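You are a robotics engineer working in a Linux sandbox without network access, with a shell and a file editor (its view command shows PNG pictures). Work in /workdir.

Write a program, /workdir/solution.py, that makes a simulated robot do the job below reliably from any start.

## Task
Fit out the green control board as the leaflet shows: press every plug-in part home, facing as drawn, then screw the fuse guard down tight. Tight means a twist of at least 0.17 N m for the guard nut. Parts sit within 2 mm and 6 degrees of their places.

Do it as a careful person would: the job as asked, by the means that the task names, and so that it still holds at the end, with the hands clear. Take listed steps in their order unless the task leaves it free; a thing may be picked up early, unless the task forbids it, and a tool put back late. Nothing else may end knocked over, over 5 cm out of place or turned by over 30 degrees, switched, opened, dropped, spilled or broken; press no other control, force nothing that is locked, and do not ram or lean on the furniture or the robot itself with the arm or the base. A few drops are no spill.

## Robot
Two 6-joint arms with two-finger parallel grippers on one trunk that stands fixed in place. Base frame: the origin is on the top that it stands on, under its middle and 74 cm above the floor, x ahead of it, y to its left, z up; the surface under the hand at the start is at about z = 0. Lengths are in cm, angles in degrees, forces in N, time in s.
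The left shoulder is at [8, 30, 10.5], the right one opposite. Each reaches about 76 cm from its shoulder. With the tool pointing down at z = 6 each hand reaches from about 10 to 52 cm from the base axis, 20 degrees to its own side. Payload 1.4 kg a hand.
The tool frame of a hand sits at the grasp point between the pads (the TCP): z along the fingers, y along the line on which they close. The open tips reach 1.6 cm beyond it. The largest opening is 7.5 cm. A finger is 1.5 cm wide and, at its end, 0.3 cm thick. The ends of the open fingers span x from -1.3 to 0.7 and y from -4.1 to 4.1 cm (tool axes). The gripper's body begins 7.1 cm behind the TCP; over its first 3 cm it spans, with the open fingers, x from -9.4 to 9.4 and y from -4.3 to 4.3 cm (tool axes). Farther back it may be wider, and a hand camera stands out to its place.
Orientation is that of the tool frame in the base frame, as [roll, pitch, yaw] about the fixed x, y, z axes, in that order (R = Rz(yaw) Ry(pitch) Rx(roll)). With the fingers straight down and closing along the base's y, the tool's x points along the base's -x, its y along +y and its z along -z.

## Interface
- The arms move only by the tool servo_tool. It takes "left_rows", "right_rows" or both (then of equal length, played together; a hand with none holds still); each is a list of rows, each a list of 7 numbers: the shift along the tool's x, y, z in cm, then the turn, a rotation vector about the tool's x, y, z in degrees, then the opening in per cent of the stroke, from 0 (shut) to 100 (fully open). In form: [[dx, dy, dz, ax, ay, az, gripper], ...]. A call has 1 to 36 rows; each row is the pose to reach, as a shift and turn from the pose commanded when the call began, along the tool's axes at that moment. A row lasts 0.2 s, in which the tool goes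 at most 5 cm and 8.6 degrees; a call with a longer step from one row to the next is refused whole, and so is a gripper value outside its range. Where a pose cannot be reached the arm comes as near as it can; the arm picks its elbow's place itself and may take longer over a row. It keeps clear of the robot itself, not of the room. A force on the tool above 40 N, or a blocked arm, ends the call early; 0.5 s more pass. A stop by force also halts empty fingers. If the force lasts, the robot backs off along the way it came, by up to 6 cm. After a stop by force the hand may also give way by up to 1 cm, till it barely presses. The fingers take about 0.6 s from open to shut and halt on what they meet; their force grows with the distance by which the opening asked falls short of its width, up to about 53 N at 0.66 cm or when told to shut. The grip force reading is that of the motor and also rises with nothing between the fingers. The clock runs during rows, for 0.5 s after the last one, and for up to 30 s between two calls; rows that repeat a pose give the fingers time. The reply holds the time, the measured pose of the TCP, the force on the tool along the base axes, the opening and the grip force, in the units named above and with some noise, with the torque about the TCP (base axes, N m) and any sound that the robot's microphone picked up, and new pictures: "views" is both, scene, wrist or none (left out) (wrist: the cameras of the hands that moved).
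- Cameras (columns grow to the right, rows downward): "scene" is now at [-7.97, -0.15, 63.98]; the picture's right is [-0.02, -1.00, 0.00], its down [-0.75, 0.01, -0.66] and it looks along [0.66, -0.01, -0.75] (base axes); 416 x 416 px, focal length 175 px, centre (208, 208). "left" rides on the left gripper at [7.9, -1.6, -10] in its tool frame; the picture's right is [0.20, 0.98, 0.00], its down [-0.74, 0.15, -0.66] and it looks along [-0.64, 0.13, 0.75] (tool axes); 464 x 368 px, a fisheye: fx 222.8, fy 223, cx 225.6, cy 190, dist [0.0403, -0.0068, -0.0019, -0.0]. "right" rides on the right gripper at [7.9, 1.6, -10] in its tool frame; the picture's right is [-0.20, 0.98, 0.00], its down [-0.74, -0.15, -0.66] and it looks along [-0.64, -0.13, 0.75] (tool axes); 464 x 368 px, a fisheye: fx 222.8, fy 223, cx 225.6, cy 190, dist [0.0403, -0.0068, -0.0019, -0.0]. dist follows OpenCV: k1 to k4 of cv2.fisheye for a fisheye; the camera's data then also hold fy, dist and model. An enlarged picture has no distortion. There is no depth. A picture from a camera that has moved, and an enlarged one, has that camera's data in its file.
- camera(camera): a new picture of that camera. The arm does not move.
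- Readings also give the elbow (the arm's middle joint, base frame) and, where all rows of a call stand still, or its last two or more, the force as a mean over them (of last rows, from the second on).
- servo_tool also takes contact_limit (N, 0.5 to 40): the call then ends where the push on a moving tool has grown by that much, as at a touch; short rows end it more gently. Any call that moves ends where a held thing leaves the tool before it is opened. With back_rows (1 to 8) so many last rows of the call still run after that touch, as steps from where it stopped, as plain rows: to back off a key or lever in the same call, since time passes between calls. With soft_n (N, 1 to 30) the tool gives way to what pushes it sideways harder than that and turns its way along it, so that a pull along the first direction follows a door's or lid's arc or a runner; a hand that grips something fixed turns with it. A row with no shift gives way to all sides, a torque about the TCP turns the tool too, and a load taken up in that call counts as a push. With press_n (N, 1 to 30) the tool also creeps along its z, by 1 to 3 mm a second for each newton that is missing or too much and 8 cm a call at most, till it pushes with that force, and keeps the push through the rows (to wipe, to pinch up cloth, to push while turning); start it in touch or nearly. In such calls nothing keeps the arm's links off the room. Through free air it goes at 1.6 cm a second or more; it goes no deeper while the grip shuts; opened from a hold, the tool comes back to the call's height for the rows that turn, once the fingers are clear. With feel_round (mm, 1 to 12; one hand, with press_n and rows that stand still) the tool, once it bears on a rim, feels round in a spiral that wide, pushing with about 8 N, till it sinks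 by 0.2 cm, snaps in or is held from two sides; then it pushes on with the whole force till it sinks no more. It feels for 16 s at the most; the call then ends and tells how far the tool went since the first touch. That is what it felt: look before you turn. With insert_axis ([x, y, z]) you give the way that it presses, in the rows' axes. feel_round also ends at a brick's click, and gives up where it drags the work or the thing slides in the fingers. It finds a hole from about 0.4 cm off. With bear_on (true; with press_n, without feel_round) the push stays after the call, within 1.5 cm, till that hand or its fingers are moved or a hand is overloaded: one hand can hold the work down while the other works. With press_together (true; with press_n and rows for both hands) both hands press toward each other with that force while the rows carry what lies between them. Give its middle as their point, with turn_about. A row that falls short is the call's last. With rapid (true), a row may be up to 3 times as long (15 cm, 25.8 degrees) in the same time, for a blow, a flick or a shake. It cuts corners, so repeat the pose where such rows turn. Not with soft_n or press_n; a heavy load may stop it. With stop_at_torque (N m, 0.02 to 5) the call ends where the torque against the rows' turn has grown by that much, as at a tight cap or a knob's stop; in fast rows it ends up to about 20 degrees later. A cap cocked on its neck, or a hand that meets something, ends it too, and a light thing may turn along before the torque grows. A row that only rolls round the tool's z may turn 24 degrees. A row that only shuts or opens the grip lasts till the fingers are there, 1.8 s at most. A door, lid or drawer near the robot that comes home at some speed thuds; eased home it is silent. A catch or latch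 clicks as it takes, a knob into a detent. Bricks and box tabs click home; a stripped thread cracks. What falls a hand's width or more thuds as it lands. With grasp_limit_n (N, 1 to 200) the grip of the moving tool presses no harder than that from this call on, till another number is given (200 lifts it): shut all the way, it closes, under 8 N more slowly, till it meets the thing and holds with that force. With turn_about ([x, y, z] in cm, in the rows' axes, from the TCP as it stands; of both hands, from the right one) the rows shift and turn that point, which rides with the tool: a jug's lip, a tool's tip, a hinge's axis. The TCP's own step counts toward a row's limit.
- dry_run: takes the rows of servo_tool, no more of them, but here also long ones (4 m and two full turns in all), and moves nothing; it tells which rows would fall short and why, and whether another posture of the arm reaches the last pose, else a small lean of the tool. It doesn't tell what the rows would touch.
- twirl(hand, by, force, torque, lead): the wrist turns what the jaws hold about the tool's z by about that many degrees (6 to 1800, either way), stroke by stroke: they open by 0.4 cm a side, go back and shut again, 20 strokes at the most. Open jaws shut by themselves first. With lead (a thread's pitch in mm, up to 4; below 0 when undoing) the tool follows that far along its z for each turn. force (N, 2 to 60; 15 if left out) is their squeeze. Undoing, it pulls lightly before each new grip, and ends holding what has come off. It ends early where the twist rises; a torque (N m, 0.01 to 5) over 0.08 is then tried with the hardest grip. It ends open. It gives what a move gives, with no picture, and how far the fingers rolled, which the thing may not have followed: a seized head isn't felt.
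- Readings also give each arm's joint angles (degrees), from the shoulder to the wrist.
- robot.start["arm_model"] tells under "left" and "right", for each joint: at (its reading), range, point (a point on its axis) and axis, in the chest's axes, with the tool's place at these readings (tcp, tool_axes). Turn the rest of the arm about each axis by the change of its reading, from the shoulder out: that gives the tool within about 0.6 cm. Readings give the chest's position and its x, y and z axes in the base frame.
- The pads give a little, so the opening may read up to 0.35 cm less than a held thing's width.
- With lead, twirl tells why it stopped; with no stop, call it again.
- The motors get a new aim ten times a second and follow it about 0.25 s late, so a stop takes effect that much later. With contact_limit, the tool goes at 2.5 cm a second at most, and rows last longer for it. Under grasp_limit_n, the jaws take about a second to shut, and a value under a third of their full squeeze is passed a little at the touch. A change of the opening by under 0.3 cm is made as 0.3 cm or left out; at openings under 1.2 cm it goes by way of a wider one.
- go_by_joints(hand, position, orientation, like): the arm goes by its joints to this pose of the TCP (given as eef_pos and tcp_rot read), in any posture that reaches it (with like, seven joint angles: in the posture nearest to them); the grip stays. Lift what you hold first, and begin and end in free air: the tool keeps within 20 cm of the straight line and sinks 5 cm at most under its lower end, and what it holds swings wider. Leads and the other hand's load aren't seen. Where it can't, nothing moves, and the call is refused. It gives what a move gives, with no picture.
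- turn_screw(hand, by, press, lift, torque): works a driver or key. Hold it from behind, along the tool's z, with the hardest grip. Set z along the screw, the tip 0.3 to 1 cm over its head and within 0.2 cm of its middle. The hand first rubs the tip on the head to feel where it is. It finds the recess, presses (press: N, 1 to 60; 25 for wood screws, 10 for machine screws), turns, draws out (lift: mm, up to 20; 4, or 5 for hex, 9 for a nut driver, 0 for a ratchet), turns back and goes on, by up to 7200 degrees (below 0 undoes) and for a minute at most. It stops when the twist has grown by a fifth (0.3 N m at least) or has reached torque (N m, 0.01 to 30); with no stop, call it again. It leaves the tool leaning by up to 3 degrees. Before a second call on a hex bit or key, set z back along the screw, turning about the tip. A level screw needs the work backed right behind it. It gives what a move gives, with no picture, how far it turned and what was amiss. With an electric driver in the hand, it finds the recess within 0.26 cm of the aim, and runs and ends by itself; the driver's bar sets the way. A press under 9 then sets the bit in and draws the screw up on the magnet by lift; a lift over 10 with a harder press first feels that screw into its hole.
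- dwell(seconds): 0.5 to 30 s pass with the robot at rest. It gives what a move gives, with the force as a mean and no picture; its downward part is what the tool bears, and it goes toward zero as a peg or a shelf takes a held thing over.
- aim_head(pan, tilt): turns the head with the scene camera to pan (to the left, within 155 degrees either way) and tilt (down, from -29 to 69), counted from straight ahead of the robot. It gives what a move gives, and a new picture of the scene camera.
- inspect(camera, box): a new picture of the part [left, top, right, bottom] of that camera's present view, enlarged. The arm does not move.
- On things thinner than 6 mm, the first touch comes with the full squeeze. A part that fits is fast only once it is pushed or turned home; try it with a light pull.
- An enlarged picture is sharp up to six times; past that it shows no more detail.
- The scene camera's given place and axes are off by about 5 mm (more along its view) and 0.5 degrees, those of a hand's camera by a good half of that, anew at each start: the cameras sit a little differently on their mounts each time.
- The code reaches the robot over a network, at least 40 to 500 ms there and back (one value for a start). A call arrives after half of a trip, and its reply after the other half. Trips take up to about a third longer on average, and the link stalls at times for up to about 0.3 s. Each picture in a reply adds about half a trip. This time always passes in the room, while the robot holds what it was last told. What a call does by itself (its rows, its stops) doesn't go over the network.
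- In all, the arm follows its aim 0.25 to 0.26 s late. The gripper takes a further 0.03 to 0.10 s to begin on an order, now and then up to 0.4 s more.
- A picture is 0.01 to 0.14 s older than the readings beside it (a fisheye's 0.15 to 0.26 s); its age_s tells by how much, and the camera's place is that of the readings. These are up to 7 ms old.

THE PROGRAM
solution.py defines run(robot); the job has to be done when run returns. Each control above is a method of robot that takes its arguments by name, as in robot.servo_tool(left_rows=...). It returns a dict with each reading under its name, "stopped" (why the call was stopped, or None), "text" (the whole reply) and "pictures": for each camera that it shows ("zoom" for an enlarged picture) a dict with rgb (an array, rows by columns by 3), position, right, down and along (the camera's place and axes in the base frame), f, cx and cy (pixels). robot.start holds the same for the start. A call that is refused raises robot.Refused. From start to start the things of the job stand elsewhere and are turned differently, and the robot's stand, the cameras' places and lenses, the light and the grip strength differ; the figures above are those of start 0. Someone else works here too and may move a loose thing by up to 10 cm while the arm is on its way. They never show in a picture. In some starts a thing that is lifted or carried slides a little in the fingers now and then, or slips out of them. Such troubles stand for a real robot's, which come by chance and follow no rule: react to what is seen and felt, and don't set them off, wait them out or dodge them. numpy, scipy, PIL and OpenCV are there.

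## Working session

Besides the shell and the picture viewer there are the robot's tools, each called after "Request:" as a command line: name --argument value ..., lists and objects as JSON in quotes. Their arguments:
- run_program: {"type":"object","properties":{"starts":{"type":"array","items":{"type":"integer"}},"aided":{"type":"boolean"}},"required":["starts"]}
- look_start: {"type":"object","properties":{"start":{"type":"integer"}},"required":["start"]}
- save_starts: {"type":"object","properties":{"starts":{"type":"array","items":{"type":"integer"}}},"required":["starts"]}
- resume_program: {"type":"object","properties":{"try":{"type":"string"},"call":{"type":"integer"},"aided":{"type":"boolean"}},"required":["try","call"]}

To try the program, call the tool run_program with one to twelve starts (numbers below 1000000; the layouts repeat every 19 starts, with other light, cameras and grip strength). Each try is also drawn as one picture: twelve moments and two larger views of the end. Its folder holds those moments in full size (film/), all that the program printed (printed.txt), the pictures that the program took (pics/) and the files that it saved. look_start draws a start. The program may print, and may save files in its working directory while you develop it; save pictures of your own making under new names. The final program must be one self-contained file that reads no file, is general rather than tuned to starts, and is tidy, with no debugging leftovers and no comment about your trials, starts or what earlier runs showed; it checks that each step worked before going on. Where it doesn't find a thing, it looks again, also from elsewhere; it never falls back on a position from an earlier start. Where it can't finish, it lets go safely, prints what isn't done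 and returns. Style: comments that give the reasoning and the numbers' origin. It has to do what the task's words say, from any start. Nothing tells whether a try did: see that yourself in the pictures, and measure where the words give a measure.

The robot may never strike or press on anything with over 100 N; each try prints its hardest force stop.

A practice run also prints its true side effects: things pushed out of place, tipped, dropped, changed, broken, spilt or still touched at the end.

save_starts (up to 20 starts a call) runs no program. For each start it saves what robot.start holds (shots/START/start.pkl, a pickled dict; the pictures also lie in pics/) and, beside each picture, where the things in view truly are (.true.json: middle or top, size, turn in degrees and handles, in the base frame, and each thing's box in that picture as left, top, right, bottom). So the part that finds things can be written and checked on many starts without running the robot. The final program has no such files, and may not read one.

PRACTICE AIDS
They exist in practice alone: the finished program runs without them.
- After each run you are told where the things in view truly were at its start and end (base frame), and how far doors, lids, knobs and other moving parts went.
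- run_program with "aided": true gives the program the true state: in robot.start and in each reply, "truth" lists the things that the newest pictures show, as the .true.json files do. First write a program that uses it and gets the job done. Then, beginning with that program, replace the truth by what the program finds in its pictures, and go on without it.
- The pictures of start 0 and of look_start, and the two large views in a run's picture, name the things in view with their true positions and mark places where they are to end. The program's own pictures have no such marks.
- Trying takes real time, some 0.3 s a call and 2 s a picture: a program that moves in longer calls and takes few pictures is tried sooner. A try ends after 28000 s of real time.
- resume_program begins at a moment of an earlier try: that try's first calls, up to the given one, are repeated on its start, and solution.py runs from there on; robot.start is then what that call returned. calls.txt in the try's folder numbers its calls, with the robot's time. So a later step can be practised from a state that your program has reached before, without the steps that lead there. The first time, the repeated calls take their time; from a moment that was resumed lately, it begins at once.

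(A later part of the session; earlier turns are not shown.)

```bash
cd /workdir; wc -l src/*.py; cat src/h_motion.py
```

```text
   196 src/a_geometry.py
    71 src/b_colours.py
   100 src/c_models.py
   374 src/d_vision.py
    81 src/e_arms.py
   267 src/f_table.py
    95 src/g_room.py
   406 src/h_motion.py
   287 src/i_plan.py
    71 src/j_calibration.py
   426 src/k_cell.py
   412 src/l_job.py
  2786 total


# ----------------------------------------------------------------------------------------------
# Moving an arm
# ----------------------------------------------------------------------------------------------

# Friction lets each joint trail its aim by about this many degrees.
BAND = np.array([0.45, 1.3, 1.1, 1.4, 1.0, 1.0])
# More exactly, in degrees: its own friction, and for each metre by which the hand reaches out, more friction and sag.
FRICTION, LOADED, SAG = np.array([[0.38, 0.33, 1.05, 1.22, 0.95, 0.74], [0, 3.2, 0.3, 0, 0, 0], [0, 0.9, 1.0, 0, 0, 0]])
# N m for each radian that a joint is behind its aim, as the readings of force and pose together show.
STIFFNESS = np.array([80, 80, 80, 10, 10, 10])
# Raised and folded back, out of the head's view of the table and of the other arm's way.
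AWAY = np.array([0.0, -40, 85, 10, 0, 0])
# Everything of the job is lower than this, so a hand that stays above it knocks nothing over.
CEILING = 7.5
# The least twist for a nut, in N m.
TIGHT = 0.17


class Trouble(Exception):
    """A step didn't go as meant. The job then looks again and tries anew."""


def eased(count):
    shares = np.arange(1, count + 1) / count
    return 0.5 * shares + 0.25 * (1 - np.cos(np.pi * shares))


class Link:
    """The robot, with the last readings that it gave and the sounds that it has heard."""

    def __init__(self, robot):
        self.robot, self.reply, self.heard = robot, robot.start, ""

    def call(self, name, **arguments):
        try:
            reply = getattr(self.robot, name)(**arguments)
        except self.robot.Refused as refusal:
            raise Trouble(f"{name} was refused: {refusal}") from refusal
        if "left_eef_pos" in reply:
            self.reply = reply
        self.heard += str(reply.get("heard", ""))
        return reply

    def enlarge(self, camera, frame):
        return self.call("inspect", camera=camera, box=[float(edge) for edge in frame])["pictures"]["zoom"]


class Arm:
    """Joint angles come in three kinds: aim (as commanded), read (as the motors tell) and joints (as they are)."""

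    def __init__(self, link, name):
        self.link, self.name, self.lens = link, name, link.reply["pictures"][name]
        self.given_mount = inverse(read_pose(link.reply, name)) @ camera_pose(self.lens)
        self.base, self.mount = BASES[name], self.given_mount
        self.offsets, self.flex, self.gear_play = np.zeros((3, 6))
        self.home, self.grey = self.read, mat_colour(self.lens["rgb"])
        self.aim, self.opening = self.read, STROKE
        self.other, self.held, self.grasp = None, None, None

    def tool_at(self, joints):
        return tool_at(self.base, joints)

    def joints_for(self, tool):
        return joints_for(self.base, tool)

    def leeway(self, joints):
        return np.minimum(leeway(joints), leeway(joints - self.offsets))

    def lag(self, joints, way):
        """By how much the aim leads the readings of joints that move some way, from -1 to 1 for each."""
        lever = levers(joints)
        return way * (FRICTION + LOADED * np.abs(lever)) - SAG * lever

    def trim(self, joints, way):
        """What to add to joint angles to get the aim that takes them there, coming some way."""
        return self.lag(joints, way) + way * self.gear_play - self.offsets - self.flex * levers(joints)

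    @property
    def read(self):
        return joints_for(BASES[self.name], read_pose(self.link.reply, self.name))

    @property
    def pull(self):
        """From -1 to 1 for each joint: to which side of its play the motor has drawn it."""
        return np.clip((self.aim - self.read) / (0.85 * BAND), -1, 1)

    @property
    def joints(self):
        return self.read + self.offsets + self.flex * levers(self.read) - self.gear_play * self.pull

    @property
    def tool(self):
        return self.tool_at(self.joints)

    @property
    def camera(self):
        return self.tool @ self.mount

    @property
    def width(self):
        return self.link.reply[self.name + "_gripper_width"]

    @property
    def force(self):
        return np.array(self.link.reply[self.name + "_wrist_force"])

    @property
    def twist(self):
        """The torque that resists a clockwise turn, as seen from above."""
        return self.link.reply[self.name + "_moment"][2]

    def strain(self, force, point):
        """How far the aim has to lead the joints for the arm to put a force on a point."""
        torques = [link[:3, :3] @ axis @ np.cross(point - link[:3, 3], force) / 100
                   for link, axis in zip(links(self.base, self.joints), AXES)]
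        return np.degrees(torques / STIFFNESS)

    @property
    def fingers(self):
        return fingers(round(self.width * 20) / 20), self.tool

    @property
    def load(self):
        """The pose of what it holds."""
        return self.tool @ inverse(self.grasp.frame)

    def correct_grasp(self, expected, seen):
        """The held part was expected at one pose and has been seen at another."""
        change = inverse(seen) @ expected
        self.grasp = replace(self.grasp, frame=change @ self.grasp.frame, centre=carry(change, self.grasp.centre))

    def bulk(self, joints=None):
        load = carry(inverse(self.grasp.frame), skin(self.held.shape, 1.5)) if self.held else np.zeros((0, 3))
        return Bulk(self.base, self.joints if joints is None else joints, max(self.width, self.opening), load)

    def look(self, point, half):
        """An enlarged view of what lies within half (cm) of a point."""
        lens, (x, y, z) = self.lens, carry(inverse(self.camera), point)
        off = np.arctan2(np.hypot(x, y), z)
        radius = lens["f"] * off * np.polyval([*lens["dist"][::-1], 1], off ** 2)
        size = np.array(lens["rgb"].shape[1::-1])
        # Past six times, an enlarged picture shows no more.
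        half = np.clip(lens["f"] * np.arctan(half / norm([x, y, z])), size[0] / 12, 0.4 * size[1])
        middle = np.clip([lens["cx"], lens["cy"]] + radius * unit([x, y]), half + 1, size - half - 1)
        return View(self.link.enlarge(self.name, [*middle - half, *middle + half]), self.camera, self.grey)

    def check(self, reply):
        """After a stop or a row that fell short, the robot has another aim than the one it was given."""
        amiss = reply["stopped"] or next((key for key in reply if "out of reach" in key), None)
        if amiss:
            self.find_aim()
            raise Trouble(f"the {self.name} arm stopped: {amiss}")

    def play(self, path, **options):
        """Aim at these joint angles, one row for each."""
        path = np.clip(path, *LIMITS)
        if np.isnan(path).any():
            raise Trouble(f"the {self.name} arm can't reach that far")
        steps = inverse(self.tool_at(self.aim)) @ self.tool_at(path)
        rows = np.c_[steps[:, :3, 3], spin_of(steps), np.full(len(path), 100 * self.opening / STROKE)]
        reply = self.link.call("servo_tool", **{self.name + "_rows": rows.round(4).tolist()}, **options)
        self.aim = path[-1]
        trace_play(self, len(path))
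        self.check(reply)

    def grip(self, opening, force=200):
        self.opening = float(np.clip(opening, 0, STROKE))
        self.play([self.aim], grasp_limit_n=force)

    def find_aim(self):
        """Rows count from the robot's own aim, so when that is in doubt, give it a new one outright."""
        aim, tool = self.read, read_pose(self.link.reply, self.name)
        with warnings.catch_warnings():
            warnings.simplefilter("ignore")  # of gimbal lock, which does no harm here
            angles = Rotation.from_matrix(tool[:3, :3]).as_euler("xyz", degrees=True)
        self.aim = aim
        self.link.call("go_by_joints", hand=self.name, position=tool[:3, 3].tolist(), orientation=angles.tolist(),
                       like=self.link.reply[self.name + "_joint angles"])
        trace("found aim", self.name, self.aim - self.read, self.force)

    def rows_to(self, aim, pace, least=1):
        """The fewest eased rows to an aim, with each at most pace times as long as a plain row may be."""
        for count in range(least, 36):
            path = self.aim + np.outer([0, *eased(count)], aim - self.aim)
            tools = self.tool_at(path)
            far, turned = gap(tools[:-1], tools[1:])
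            if max(far.max() / 5, turned.max() / 8.6) < pace:
                break
        return list(path[1:])

    def glide(self, joints):
        """Go briskly and straight in joint space. One call may not turn the tool by half a turn."""
        start, end = self.aim, joints + self.trim(joints, 0)
        tools = self.tool_at(np.linspace(start, end, 20))
        parts = int(gap(tools[:-1], tools[1:])[1].sum() / 170) + 1
        for aim in np.linspace(start, end, parts + 1)[1:]:
            self.play(self.rows_to(aim, 2.3, 2) + [aim], rapid=True)
        # Friction alone doesn't keep a joint this far from its aim.
        if np.abs(self.aim - self.read).max() > 5:
            self.play([self.aim] * 3)
        if np.abs(self.aim - self.read).max() > 5:
            trace("astray", self.name, self.aim - self.read)
            self.find_aim()
            raise Trouble(f"the {self.name} arm has gone astray")

    def route(self, goal, terrain, other):
        """Joint angles to go through, with 2.2 cm of room save near the ends; None if none are found."""
        start = self.joints
        ends = self.bulk(np.array([start, goal]))
        at_ends, lowest = ends.room(terrain, other), ends.points[..., 2].min(1)

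        def clear(a, b):
            path = np.linspace(a, b, int(np.abs(b - a) @ [1, 1, 0.8, 0.5, 0.4, 0.2] / 3) + 3)
            if self.leeway(path).min() < min(self.leeway(start), 0):
                return False
            bulk = self.bulk(path)
            far = norm(bulk.tool[:, None, :3, 3] - ends.tool[:, :3, 3])
            high = bulk.points[..., 2].min(1) >= np.minimum((lowest - 0.3 + 0.4 * far).min(1), CEILING)
            return high.all() and (bulk.room(terrain, other) >= np.minimum((at_ends - 0.3 + 0.15 * far).min(1), 2.2)).all()

        def raised(joints, by):
            return np.clip(joints - [0, by, 0, 0, 0, 0], LIMITS[0] + 4, LIMITS[1] - 4)

        if clear(start, goal):
            return [goal]
        # Ways grow from both ends, first as a person would lift or back off and then by chance, till two meet.
        outs, ins = [[start]], [[goal]]
        for n in range(240):
            ways, far_ways = (outs, ins) if n % 2 else (ins, outs)
            way = ways[0 if n < 6 else CHANCE.integers(len(ways))]
            via = [raised(way[-1], 12), self.joints_for(self.tool_at(way[-1]) @ shift(z=-6)), raised(way[-1], 28), AWAY,
                   *raised(way[-1] + CHANCE.normal(size=(4, 6)) * [25, 15, 20, 25, 20, 20], 10)][n // 2 % 8]
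            if self.leeway(via) > 2 and clear(way[-1], via):
                ways.append([*way, via])
                for far_way in sorted(far_ways, key=lambda w: 20 * len(w) + np.abs(w[-1] - via).max())[:4]:
                    if clear(via, far_way[-1]):
                        whole = [*way, via, *far_way[::-1]][::1 if n % 2 else -1]
                        for i in range(len(whole) - 2, 0, -1):
                            if len(whole) > 3 and clear(whole[i - 1], whole[i + 1]):
                                del whole[i]
                        return whole[1:]
        return None

    def slide(self, tool, step=0.7):
        """Go straight to a pose, by about step (cm) a row. Joints that reverse have their friction taken up first."""
        start, lag = self.tool, self.aim - self.read
        far, turned = gap(start, tool)
        path = self.joints_for(between(start, tool, eased(min(int(max(far / step, turned / 4)) + 2, 30))))
        move = path[-1] - self.joints
        reverse = (np.sign(move) * lag < 0.4 * BAND) & (np.abs(move) > 0.12)
        trims = np.where(reverse, self.trim(self.joints, np.sign(move)), self.aim - self.joints)
        first = self.rows_to(self.joints + trims, 0.9) if reverse.any() else []
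        self.play([*first, *path + trims, path[-1] + trims])

    def lean(self, by):
        """Move the aim by a vector. Against something firm, the soft arm then pushes that way, by 4 to 8 N a cm."""
        tool = self.tool_at(self.aim)
        self.play(self.joints_for(between(tool, shift(*by) @ tool, [*eased(int(norm(by) / 0.6) + 2), 1])))

    def press(self, force, point):
        """Push straight down through a point. Merely aiming deeper would also push sideways, by up to half as much."""
        way = np.sign(self.joints_for(shift(z=-1) @ self.tool) - self.joints)
        aim = self.read + self.lag(self.joints, way) + self.strain(-force * Z, point)
        self.play(self.rows_to(aim, 0.3, 2) + [aim])

    def feel(self, force):
        """Let the robot feel round for the hole under what the hand holds, 3 mm wide."""
        self.link.call("servo_tool", **{self.name + "_rows": [[0] * 7] * 3}, press_n=force, feel_round=3,
                       insert_axis=(-Z @ self.tool[:3, :3]).tolist())
        trace("feel", self.link.reply["stopped"], self.link.reply["text"][-260:].replace("\n", " | "))
        self.find_aim()

    def lifts(self):
        """Pull lightly, with 5 to 10 N. False: what the hand holds is fast."""
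        height = self.tool[2, 3]
        self.slide(shift(z=1.3) @ self.tool)
        trace("pull", self.tool[2, 3] - height, self.force)
        return self.tool[2, 3] - height > 0.5

    def relax(self):
        """Stop pushing, and stay."""
        self.play(self.rows_to(self.read, 0.4, 2))


class Approach:
    """Brings the tool to poses that lie near one another, heading the same way (ahead) each time.

    A joint that is nudged sticks and then jumps, but after the same run-up it stops at about the same
    place. So each try takes the run-up anew, with the aim trimmed by what the last one missed.
    """

    def __init__(self, arm, tool, ahead):
        self.arm, self.ahead, self.gain = arm, ahead, 0.9
        self.way = np.where(arm.joints_for(shift(*ahead) @ tool) < arm.joints_for(tool), -1, 1)
        self.trim = arm.trim(arm.joints_for(tool), self.way)

    def run(self, tool, run_in=0.0, force=0.0):
        """Go to a pose, straight over the last run_in cm, at whose end it may meet something and push on it.

        Gives by how many cm the tips missed that line, and by how many they fell short.
        """
        arm, tips = self.arm, carry(tool, TIP * Z)
        lengths = run_in * (1 - np.r_[0, eased(int(run_in / 0.5) + 2) if run_in else []])
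        path = arm.joints_for(pose(None, -np.outer(lengths, self.ahead)) @ tool) + self.trim
        slack = arm.lag(path[0], self.way) - arm.lag(path[0], -self.way)
        run_up = path[0] - np.outer(1 - np.r_[0, eased(4)], 1.2 * slack + 0.4 * self.way)
        end = path[-1] + arm.strain(force * self.ahead, tips)
        arm.play([*arm.rows_to(run_up[0], 0.5, 2), *run_up[1:], *path[1:], *np.linspace(path[-1], end, 3 if force else 2)[1:]])
        miss = tips - carry(arm.tool, TIP * Z)
        short = miss @ self.ahead
        trace_run(self, tool, run_in, force, miss, short)
        goal = shift(*-short * self.ahead) @ tool if run_in else tool
        # Part of each miss is chance, so later ones count for less.
        self.trim = self.trim + self.gain * (arm.joints_for(goal) - arm.joints)
        self.gain = max(0.65 * self.gain, 0.4)
        return norm(miss - short * self.ahead), short

    def settle(self, tool, within):
        for _ in range(3):
            aside, short = self.run(tool)
            if np.hypot(aside, 0.3 * short) < within and gap(self.arm.tool, tool)[1] < 10 * within:
                break


class Winder:
    """Turns a nut stroke by stroke, with the tool upright over it. Angles count clockwise, as seen from above.

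    The wrist's last axis lies 4.4 cm beside the fingers, so the whole arm has to go round in a small circle.
    """

    PITCH, OPEN = 0.1, 3.8

    def __init__(self, arm, place, height, terrain):
        self.arm, self.place, self.height = arm, place, height
        angles = np.arange(0, 720, 4.0)
        joints = arm.joints_for(self.tools(angles))
        free = arm.leeway(joints) > 4
        free[free] = Bulk(arm.base, joints[free], self.OPEN).room(terrain) > 0.4
        spans = np.split(angles, np.flatnonzero(np.diff(free)) + 1)[int(not free[0])::2]
        self.first, self.last = max(spans, key=len, default=angles[:1])[[0, -1]]
        self.angle, self.span = self.first, self.last - self.first
        self.approach = Approach(arm, self.tools(self.first), -Z)
        # What the torque reads while the nut runs freely, which is mostly the joints' friction.
        self.idle = [0.05]

    @property
    def twist(self):
        return self.arm.twist - np.clip(np.median(self.idle), 0, 0.12)

    def tools(self, angles, rise=0.0):
        """The nut's head is 0.5 to 1.5 cm over its underside. The pads take its upper 7 mm, in their middle."""
        turns = Rotation.from_rotvec(np.multiply.outer(angles, -Z), degrees=True).as_matrix()
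        return pose(turns @ spin(180 * Y), self.place + (self.height + rise + 0.8 + TIP) * Z) @ shift(x=0.15)

    def roll(self, angle, rise=0.0, **options):
        arm, by = self.arm, angle - self.angle
        angles = self.angle + by * np.r_[0, eased(int(abs(by) / 14) + 2)]
        path, ahead = (arm.joints_for(self.tools(angles + more, rise)) for more in (0, np.sign(by)))
        aims = path + arm.trim(path, np.tanh((ahead - path) / 0.02))
        self.angle = angle
        arm.play([*arm.rows_to(aims[0], 1.5), *aims[1:], aims[-1]], rapid=True, **options)

    def take(self, force):
        """Go back with open fingers, come down round the nut and squeeze it."""
        arm = self.arm
        arm.grip(self.OPEN)
        if self.angle != self.first:
            self.roll(self.first, 0.6)
        self.approach.settle(self.tools(self.first), 0.2)
        arm.grip(0, force)
        trace("wind", arm.width, carry(inverse(self.tools(self.first)), arm.tool[:3, 3]), self.height)
        if not 2.0 < arm.width < 2.4:
            raise Trouble("the fingers missed the nut")

    def stroke(self):
        """Turn as far as the wrist goes, with a grip that slips before the thread comes to harm. False: it resists."""
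        self.take(20)
        try:
            self.roll(self.last, stop_at_torque=0.1)
            self.idle.append(self.arm.twist)
        except Trouble:
            angles = np.arange(self.first, self.last)
            self.angle = angles[gap(self.tools(angles), self.arm.tool)[1].argmin()]
        trace("stroke", self.angle - self.first, self.arm.twist)
        self.height = max(self.height - self.PITCH * (self.angle - self.first) / 360, 0)
        return self.angle == self.last and self.twist < 0.1

    def tighten(self):
        """Turn on in small steps with the full grip. False: the twist hasn't come up to TIGHT.

        Once the nut is down, each step adds about 0.025 N m, and a reading scatters by as much.
        """
        self.take(200)
        twists = []
        for angle in np.arange(self.first + 4, min(self.last, self.first + 100), 4):
            self.roll(angle)
            twists.append(self.twist)
            trace("twist", angle - self.first, twists[-1], self.arm.aim[5] - self.arm.read[5], self.arm.force)
            if len(twists) > 2 and np.mean(twists[-3:]) > TIGHT + 0.07:
                return True
            if len(twists) > 3 and max(twists[-3:]) < 0.07:
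                return False
        # A weak grip slips short of that margin.
        return np.mean(twists[-6:]) > TIGHT + 0.02
```

```bash
cd /workdir; cat src/k_cell.py
```

```text
# ----------------------------------------------------------------------------------------------
# The work place: both arms, and what is known of the things in it
# ----------------------------------------------------------------------------------------------

class Cell:
    def __init__(self, robot):
        self.link = Link(robot)
        self.arms = left, right = [Arm(self.link, name) for name in BASES]
        left.other, right.other = right, left
        self.board, self.things = None, []
        self.ground, self.clutter = Terrain(FOOTING), []
        self.head_error = np.eye(4)
        # Names and places of parts that proved not to be there, and places where something unknown lies.
        self.barred, self.suspects = [], []

    def holder(self, thing):
        return next((arm for arm in self.arms if arm.held is thing), None)

    def lying(self):
        return [thing for thing in self.things if not self.holder(thing)]

    def loose(self):
        return [thing for thing in self.lying() if thing.loose]

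    def missing(self):
        """The names of the parts whose whereabouts are not known."""
        return list((Counter(name for name, _ in STEPS) - Counter(thing.name for thing in self.things)).elements())

    def lose(self, arm):
        self.things.remove(arm.held)
        arm.held = None

    def models(self, *without):
        return [thing.model for thing in self.lying() if thing not in without]

    def terrain(self, *without, clutter=True):
        return Terrain(self.models(*without) + self.clutter * clutter, self.ground)

    def firm(self, thing):
        """What a part may be lying on."""
        return Terrain([t.model for t in self.lying() if t is not thing and (not t.loose or t.name == "guard")])

    # ------------------------------------------------------------------ going about

    def travel(self, arm, joints, terrain=None):
        """Go to some joint angles. The other arm gets out of the way first, unless it holds something."""
        terrain, other = terrain or self.terrain(), arm.other
        if not other.held and np.abs(other.joints - AWAY)[1:].max() > 6:
            self.go(other, AWAY, terrain)
        self.go(arm, joints, terrain)

    def go(self, arm, joints, terrain):
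        way = arm.route(joints, terrain, arm.other.bulk()) if arm.leeway(joints) > 0 else None
        if way is None:
            raise Trouble(f"the {arm.name} arm has no free way")
        trace("go", arm.name, len(way), joints)
        for step in way:
            arm.glide(step)

    def park(self, pan=0):
        terrain = self.terrain()
        for arm in self.arms:
            joints = AWAY + [pan * np.sign(arm.base[1, 3]), 0, 0, 0, 0, 0]
            if np.abs(arm.joints - joints).max() > 6:
                self.go(arm, joints, terrain)

    def look_from(self, arm, joints, costs, terrain, low=CEILING - 1):
        """Go to the cheapest of these postures that has room."""
        order = np.argsort(costs)[:600]
        for few in np.split(order, range(20, len(order), 20)) if len(order) else []:
            bulk = arm.bulk(joints[few])
            roomy = few[(bulk.room(terrain) > 2) & (bulk.points[..., 2].min(1) > low)]
            if len(roomy):
                return self.travel(arm, joints[roomy[0]], terrain)
        raise Trouble(f"the {arm.name} hand has nowhere to look from")

    # ------------------------------------------------------------------ seeing from the head

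    def overview(self):
        """The table as the head sees it, enlarged five times, from the arms' feet to the far edge."""
        side = self.link.robot.start["pictures"]["scene"]["rgb"].shape[0] // 5
        tiles = [self.link.enlarge("scene", (u, v, u + side, v + side))
                 for v in (128, 128 + side) for u in range(0, 5 * side, side)]
        trace_keep("tiles", tiles)
        return panorama(tiles, 5, self.head_error)

    def strangeness(self, view):
        balls = []
        for arm in self.arms:
            bulk = arm.bulk()
            balls += [*zip(bulk.balls, RADII + 0.3), *((point, 1.8) for point in bulk.points)]
        return Strangeness(view, FOOTING + self.models(), balls)

    def begin(self):
        """Raise the arms, find the board, and learn the arms' errors from it."""
        for arm in self.arms:
            arm.find_aim()
            arm.glide(arm.joints - [0, 20, 0, 0, 0, 0])
            arm.glide(AWAY)
        for pan in (0, 25, -25):
            self.link.call("aim_head", pan=pan, tilt=58)
            view = self.overview()
            fit = find_fixture(view, "board", FOOTING)
            trace_fit("board", fit)
            if fit.support > 0.5:
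                break
        else:
            raise Trouble("the board is nowhere to be seen")
        self.board = Thing("board", laid_flat(view, fit.frame))
        self.things = [self.board]
        self.things += [Thing(name, laid_flat(view, find_fixture(view, name, FOOTING + self.models()).frame))
                        for name in ("rack", "tray")]
        self.ground = Terrain(FOOTING, self.strangeness(view).keep_out)
        calibration = Calibration(self.arms, self.board)
        for arm in self.arms:
            self.calibrate(arm, calibration)

    def calibrate(self, arm, calibration):
        board, terrain, been, greys = self.board, self.terrain(), [], []
        for opening in (7, 1.5, 3, 7, 2, 4, 7):
            joints, sights = lookouts(arm, board.middle, (28, 30), 50)
            # Each posture should differ from the earlier ones in as many joints as may be.
            novelty = np.min([np.sqrt(np.abs(joints - j) @ np.diag([2, 1, 1, 1, 1.5, 0.5])).sum(1) for j in been]
                             or [-sights[:, 2]], 0)
            arm.opening = opening
            # Till the errors are known, the hand may be 4 cm from where it is read.
            self.look_from(arm, joints, -novelty, terrain, CEILING + 4)
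            been.append(arm.joints)
            view = arm.look(board.middle, 17)
            pixels = grid(40, view.size[0] / 40).reshape(-1, 2) + view.size / 2
            bare = view.cast(pixels, self.models() + [arm.fingers])[1] < 0
            bare &= self.ground.over(view.on_level(pixels), 0.1) > -0.1
            if bare.sum() > 100:
                greys.append(mat_colour(sample(view.rgb, pixels[bare]) * arm.grey))
                arm.grey = np.median(greys, 0)
                view = View(view.picture, view.camera, arm.grey)
            yaw = np.degrees(np.arctan2(board.frame[1, 0], board.frame[0, 0]))
            guess = find_flat(view, board.shape, FLAT_SIGNS["board"], [arm.fingers], board.middle[:2], (6, 6),
                              yaw + np.arange(-9, 10, 3))
            fit = Fit([view], board.shape, guess, [arm.fingers], 1.5, (2, 2, 2, 5, 5, 5))
            fit = Fit([view], board.shape, fit.frame, [arm.fingers], 0.6, (2, 2, 2, 5, 5, 5))
            trace_fit("calibration", fit)
            if fit.support > 0.45:
                calibration.add(arm, fit)
            if opening < 5:
                fit = Fit([arm.look(carry(arm.tool, -Z), 4.5)], *arm.fingers, reach=0.6, spread=(0.4,) * 3 + (0.6,) * 3,
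                          pivot=arm.tool[:3, 3])
                trace_fit("fingers", fit)
                if fit.support > 0.3:
                    calibration.add(arm, fit)
            calibration.solve()
        if calibration.count(arm) < 3:
            raise Trouble(f"the {arm.name} hand's camera doesn't find the board")

    def survey(self):
        """Find the loose things anew, from the head."""
        self.park()
        self.link.call("aim_head", pan=0, tilt=58)
        view, earlier = self.overview(), self.loose()
        fixtures = {thing.name: thing for thing in self.things if thing.name in ("rack", "tray")}
        self.things = [t for t in self.things if t not in earlier and t.name not in fixtures]
        # The board doesn't move, so where it seems to, the head's camera is off.
        fit = Fit([view], *self.board.model, self.models(self.board), 1.5, (0.6,) * 6, pivot=view.eye)
        trace_fit("head", fit)
        error = self.board.frame @ inverse(fit.frame)
        self.head_error, view.camera = error @ self.head_error, error @ view.camera
        for name, fixture in fixtures.items():
            fit = find_fixture(view, name, FOOTING + self.models())
            trace(name, fit.support, fit.frame[:3, 3])
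            self.things.append(Thing(name, laid_flat(view, fit.frame)) if fit.support > 0.3 else fixture)
        for thing in earlier:
            thing.sharp = False
        strangeness = self.glean(view, self.barred, earlier)
        self.ground = Terrain(FOOTING, strangeness.keep_out)
        self.clutter = [(LUMP, shift(x, y)) for x, y, _ in strangeness.clutter()]
        self.suspects = list(strangeness.spots(1, 0.5, 30, 4))

    def glean(self, view, barred=(), earlier=()):
        """Add those of the missing parts that show in a view."""
        if "guard" in self.missing() and not view.close:
            fit = find_guard(view, self.models(), Terrain(self.models()))
            if fit and fit.support > 0.4:
                self.things.append(Thing("guard", fit.frame))
            else:
                self.things += [thing for thing in earlier if thing.name == "guard"]
        strangeness = self.strangeness(view)
        for thing in strangeness.parts([name for name in self.missing() if name != "guard"], barred, earlier):
            thing.sure &= not view.close
            self.things.append(thing)
        trace_view("survey", view, self.models())
        trace("survey", *[f"{t.name}{'' if t.sure else '?'} {t.middle.round(1)}" for t in self.loose()], "MISSING", *self.missing())
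        return strangeness

    def confirm(self):
        """Look closely at each part that is only a guess. If it is false, some other part may be lying there."""
        for thing in self.loose():
            if not thing.sure and thing in self.things:
                with suppress(Trouble):
                    self.examine(thing)
                if thing not in self.things:
                    self.suspects.insert(0, thing.middle)

    def scan(self, places):
        """Look for the missing parts at these places, with a hand's camera."""
        for place in places:
            if self.missing():
                with suppress(Trouble):
                    self.glean(self.look_round(place, 8, (22, 30), 20, 1)[1][0])
                self.confirm()

    def search(self):
        """Find all the loose parts. What the head doesn't make out is sought from closer by, and behind the arms."""
        self.survey()
        self.confirm()
        self.scan(self.suspects[:6])
        for pan in (-40, 40):
            if self.missing():
                self.park(pan)
                self.glean(self.overview(), self.barred)
                self.confirm()
        nooks = [carry(t.frame, (x, y, 1.5)) for t in self.things if t.name in FIXTURES for x in (-6, 6) for y in (-5, 5)]
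        feet = [(x, side * y, 1) for side in (1, -1) for x, y in ((16, 24), (17, 37), (7, 45))]
        self.scan([*nooks, *np.array(feet, float)])

    # ------------------------------------------------------------------ seeing from a hand

    def around(self, point, *without):
        return [thing.model for thing in self.lying()
                if thing not in without and norm(thing.middle - point) < thing.shape.reach + 12]

    def look_round(self, point, half, distances, lean, count):
        """The nearer arm, if it has room, and its views of a place: one leaning from upright, the next well apart."""
        terrain = self.terrain()
        for arm in sorted(self.arms, key=lambda arm: norm(arm.base[:3, 3] - point)):
            joints, sights = lookouts(arm, point, distances, 50)
            rays, views = unit(sights), []
            hidden = (terrain.over(point - sights[:, None] * np.linspace(0.2, 1, 15)[:, None], 0.5) < 0).any(1)
            costs = ((np.degrees(np.arccos(-rays[:, 2])) - lean) / 40) ** 2 + norm(sights) / 5 + 5 * hidden
            with suppress(Trouble):
                for _ in range(count):
                    self.look_from(arm, joints, costs + np.abs(joints - arm.joints).max(1, initial=0) / 70, terrain)
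                    views.append(arm.look(point, half))
                    costs += np.abs(np.degrees(np.arccos(0.999 * rays @ unit(point - views[0].eye))) - 38) / 6
                return arm, views
        raise Trouble("neither hand has anywhere to look from")

    def examine(self, thing):
        """Look at a part from two sides and learn its pose, and that of whatever may be in the fingers' way."""
        guard = thing.name == "guard"
        views = self.look_round(thing.middle, thing.shape.reach + 3.5, (24, 30) if guard else (19, 28), 0, 2)[1]
        near = [t for t in self.loose()
                if t is not thing and norm(t.middle - thing.middle) < min(thing.shape.reach, 3) + t.shape.reach + 3]
        others, firm = self.around(thing.middle, thing, *near), self.firm(thing)
        if guard:
            fit = Fit(views, *thing.model, others, 1.2, (1, 1, 0.5, 2, 2, 4), slack=0.1)
        else:
            fit = recognise(views, thing.shape, thing.middle, 1.6, others, [thing.frame], slack=0.12, terrain=firm)
        trace_fit("examine " + thing.name, fit)
        middle = carry(fit.frame, thing.shape.middle)
        twins = [t for t in self.lying() if t is not thing and t.name in PARTS and norm(t.middle - middle) < 1.2]
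        if fit.support < 0.42 or fit.merit < 1 or any(not twin.loose for twin in twins):
            self.things.remove(thing)
            self.barred.append((thing.name, thing.middle))
            raise Trouble(f"there is no {thing.name} where one seemed to be")
        self.things = [t for t in self.things if t not in twins]
        for view, seen in zip(views, fit.frames):
            view.camera = fit.frame @ inverse(seen) @ view.camera
        thing.place(fit.frame)
        for fixture in self.things:
            if fixture.name in ("rack", "tray") and fixture.distance(thing.middle) < 4:
                fit = Fit(views, *fixture.model, self.around(thing.middle, fixture), 0.7, (0.4, 0.4, 0.2, 0.2, 0.2, 0.7),
                          pivot=thing.middle)
                trace_fit(fixture.name, fit)
                fixture.frame = shift(z=-fit.pivot[2] + carry(inverse(fit.frame), fit.pivot)[2]) @ fit.frame
        for neighbour in near:
            shows = all(view.inside(view.project(neighbour.middle), 10) for view in views)
            if shows and neighbour.name != "guard" and neighbour not in twins:
                fit = recognise(views, neighbour.shape, neighbour.middle, 1.0, self.around(thing.middle, neighbour),
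                                [neighbour.frame], count=5, terrain=firm)
                trace_fit("neighbour " + neighbour.name, fit)
                if fit.support > 0.4:
                    neighbour.frame = fit.frame
                    self.rest(neighbour)
        self.follow(thing, views, thing.frame, self.around(thing.middle, thing), (0.2,) * 3 + (4,) * 3)
        self.rest(thing)
        thing.sure = thing.sharp = True

    def rest(self, thing):
        """A part neither floats nor sinks in, which is surer than the height that the pictures give."""
        firm, points = self.firm(thing), carry(thing.frame, skin(thing.shape))
        sunk, afloat = -firm.over(points, -0.3).min(), firm.over(points, 0.2).min()
        trace("rest", thing.name, sunk, afloat)
        thing.frame = shift(z=sunk if 0 < sunk < 0.7 else -afloat if 0 < afloat < 0.6 else 0) @ thing.frame

    def follow(self, thing, views, guess, others, spread, axes=None):
        """Fit a part near a guess. Gives how far from it the part is, in cm and degrees.

        Some parts differ only in a stripe or a pin when turned, so what each view says of that adds up.
        """
        # A wide search may settle on the wrong edges, so it has to do clearly better than a narrow one.
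        narrow, wide = (Fit(views, thing.shape, guess, others, reach, spread, axes) for reach in (0.18, 0.7))
        first = wide if wide.merit > narrow.merit + 0.25 and wide.support > narrow.support + 0.04 else narrow
        if first.support < 0.5:
            far = sought(views, thing.shape, guess, others, spread, axes, lambda fit: fit.merit)
            trace("far", first.support, first.merit, far.support, far.merit)
            first = far if far.merit > first.merit + 0.5 and far.support > first.support + 0.08 else first
        fits = {a: Fit(views, thing.shape, first.frame @ turn(a * Z), others, 0.3, spread, axes) if a else first
                for a in thing.facings}
        for a, fit in fits.items():
            thing.facings[a] += fit.merit
        best = max(thing.facings, key=thing.facings.get)
        fit = fits[best]
        trace("facings", thing.name, *thing.facings.values(), "narrow", narrow.support, narrow.merit, "wide", wide.support, wide.merit)
        thing.facings = {(a - best) % 360: merit for a, merit in thing.facings.items()}
        thing.frame = fit.frame
        if fit.support < 0.5 and thing.name != "guard":
            again = recognise(views, thing.shape, thing.middle, 1.2, others, [fit.frame], depth=0.3)
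            trace("again", fit.support, fit.merit, again.support, again.merit)
            if again.merit > fit.merit + 1.2 and again.support > fit.support + 0.1:
                fit = again
                thing.place(fit.frame)
        trace_fit("follow " + thing.name, fit, guess)
        if fit.support < 0.3:
            raise Trouble(f"the {thing.name} isn't where it should be")
        return np.array([norm(thing.middle - carry(guess, thing.shape.middle)), thing.shape.differ(guess, thing.frame)])

    def look_in_hand(self, arm, margin=0.0):
        """Measure how a hand holds its part. The pads keep it centred and square between them.

        Gives whether it lies much as thought, and the views.
        """
        thing, tool = arm.held, arm.tool
        if arm.width < arm.grasp.width - 0.55:
            self.lose(arm)
            raise Trouble(f"the {thing.name} has slipped out")
        views = close_ups(arm, thing, arm.load, margin)
        others = self.around(tool[:3, 3]) + [a.fingers for a in self.arms]
        moved = self.follow(thing, views, arm.load, others, (0.2, 0.1, 0.2, 2, 4, 2), tool[:3, :3])
        trace("in hand", (thing.middle - carry(arm.load, thing.shape.middle)) @ tool[:3, :3], spin_of(thing.frame @ inverse(arm.load)) @ tool[:3, :3])
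        arm.correct_grasp(arm.load, thing.frame)
        return (moved < (0.4, 8)).all(), views

    def sight_lying(self, arm, thing):
        """Measure a part from the hand that is about to pick it up. False: it lies otherwise than thought."""
        others = self.around(thing.middle, thing) + [arm.fingers]
        moved = self.follow(thing, close_ups(arm, thing, thing.frame, 1), thing.frame, others, (0.3, 0.3, 0.3, 2, 2, 2))
        trace("sighted", moved)
        return (moved < (1.6, 14)).all()

    def sight_offered(self, arm, thing):
        """The same for a part in the other hand. The two arms' readings may be a centimetre apart.

        Little of the part shows, so it is sought together with the fingers that hold it. How far off it is
        shows better the other way round, as the giver's camera sees the fingers that come for it.
        """
        giver, start = arm.other, thing.frame
        place = carry(start, giver.grasp.centre)
        view = arm.look(place, min(thing.shape.reach, 4) + 2)
        both = Shape(thing.shape.solids + [Solid(carry(giver.grasp.frame, s.corners), s.stuff) for s in giver.fingers[0].solids])
        spread, axes = (0.7, 0.7, 0.7, 2, 2, 2), swing(Z, place - view.eye)
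        fit = sought([view], both, start, [arm.fingers], spread, axes, lambda fit: fit.count, place)
        fit = Fit([view], both, fit.frame, [arm.fingers], 0.25, spread, axes, fit.pivot)
        trace_fit("offered", fit)
        if fit.support < 0.25:
            raise Trouble(f"the offered {thing.name} doesn't show")
        tips = carry(arm.tool, Z)
        back = giver.look(carry(giver.load @ inverse(fit.frame), tips), 4)
        back.camera = fit.frame @ giver.grasp.frame @ giver.mount
        own = Fit([back], *arm.fingers, [(both, fit.frame)], 0.5, (0.15, 0.15, 0.5, 1.5, 1.5, 1.5), axes, tips)
        trace_fit("taker", own)
        thing.frame = seen = shift(*(tips - own.pivot) * (own.support > 0.35)) @ fit.frame
        trace("offered", (fit.pivot - place) @ axes, "then", (tips - own.pivot) @ axes)
        if thing.name == "guard":
            return True
        others = [arm.fingers, (giver.fingers[0], seen @ giver.grasp.frame)]
        moved = self.follow(thing, [view], seen, others, (0.15, 0.15, 0.1, 2, 2, 2), axes)
        trace("sighted", moved)
        if moved[1] > 14:
            giver.correct_grasp(seen, thing.frame)
        return moved[1] <= 14

    def see_seat(self, arm, views, seat, height):
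        """A seat's pose as a hand's camera sees the board round it, which takes out what is left of the arm's error."""
        place = carry(self.board.frame @ seat, height * Z)
        others = self.around(place, self.board) + [arm.fingers] + ([arm.held.model] if arm.held else [])
        spread = (0.3, 0.3, 0.3, 0.4, 0.4, 0.4)
        fit = Fit(views, *self.board.model, others, 0.45, spread, pivot=place)
        if fit.support < 0.45:
            far = sought(views, *self.board.model, others, spread, None, lambda fit: fit.count, place)
            trace("far", fit.support, far.support)
            fit = far if far.support > fit.support + 0.1 else fit
        trace_fit("seat", fit)
        trace("board off", fit.pivot - place, spin_of(fit.frame @ inverse(self.board.frame)))
        if fit.support < 0.25:
            raise Trouble("the board doesn't show round the seat")
        return fit.frame @ seat

    def see_fitted(self, arm, thing, seat):
        """Gives a seat's pose and how high over it its part is, which is endless if that isn't there."""
        thing.frame = self.board.frame @ seat
        views = close_ups(arm, thing, thing.frame, 2.5)
        place = self.see_seat(arm, views, seat, 0)
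        others = self.around(thing.middle, thing) + [arm.fingers]
        fit = max((Fit(views, thing.shape, shift(z=height) @ place, others, 0.35, (0.04, 0.04, 0.5, 3, 3, 3))
                   for height in (0, 0.55)), key=lambda fit: fit.merit)
        trace_fit("seated", fit)
        trace("seated", carry(inverse(place), fit.frame[:3, 3]), spin_of(inverse(place) @ fit.frame))
        return place, fit.frame[2, 3] - place[2, 3] if fit.support > 0.25 and fit.merit > 0.5 else np.inf


LUMP = Shape([box("print", (1, 1), (0, 3))])


def close_ups(arm, thing, frame, margin):
    """Views of a part that is thought to be at a pose. Of the guard it is the ends that count."""
    if thing.name == "guard":
        return [arm.look(carry(frame, (x, 0, 0.4)), 3.5 + margin) for x, _ in STUDS]
    return [arm.look(carry(frame, thing.shape.middle), thing.shape.reach + 0.8 + margin)]


def laid_flat(view, frame):
    """The pose that looks the same in a far view and lies on the table."""
    yaw = np.degrees(np.arctan2(frame[1, 0], frame[0, 0]))
    return pose(spin(yaw * Z), view.on_level(view.project(frame[:3, 3])))
```

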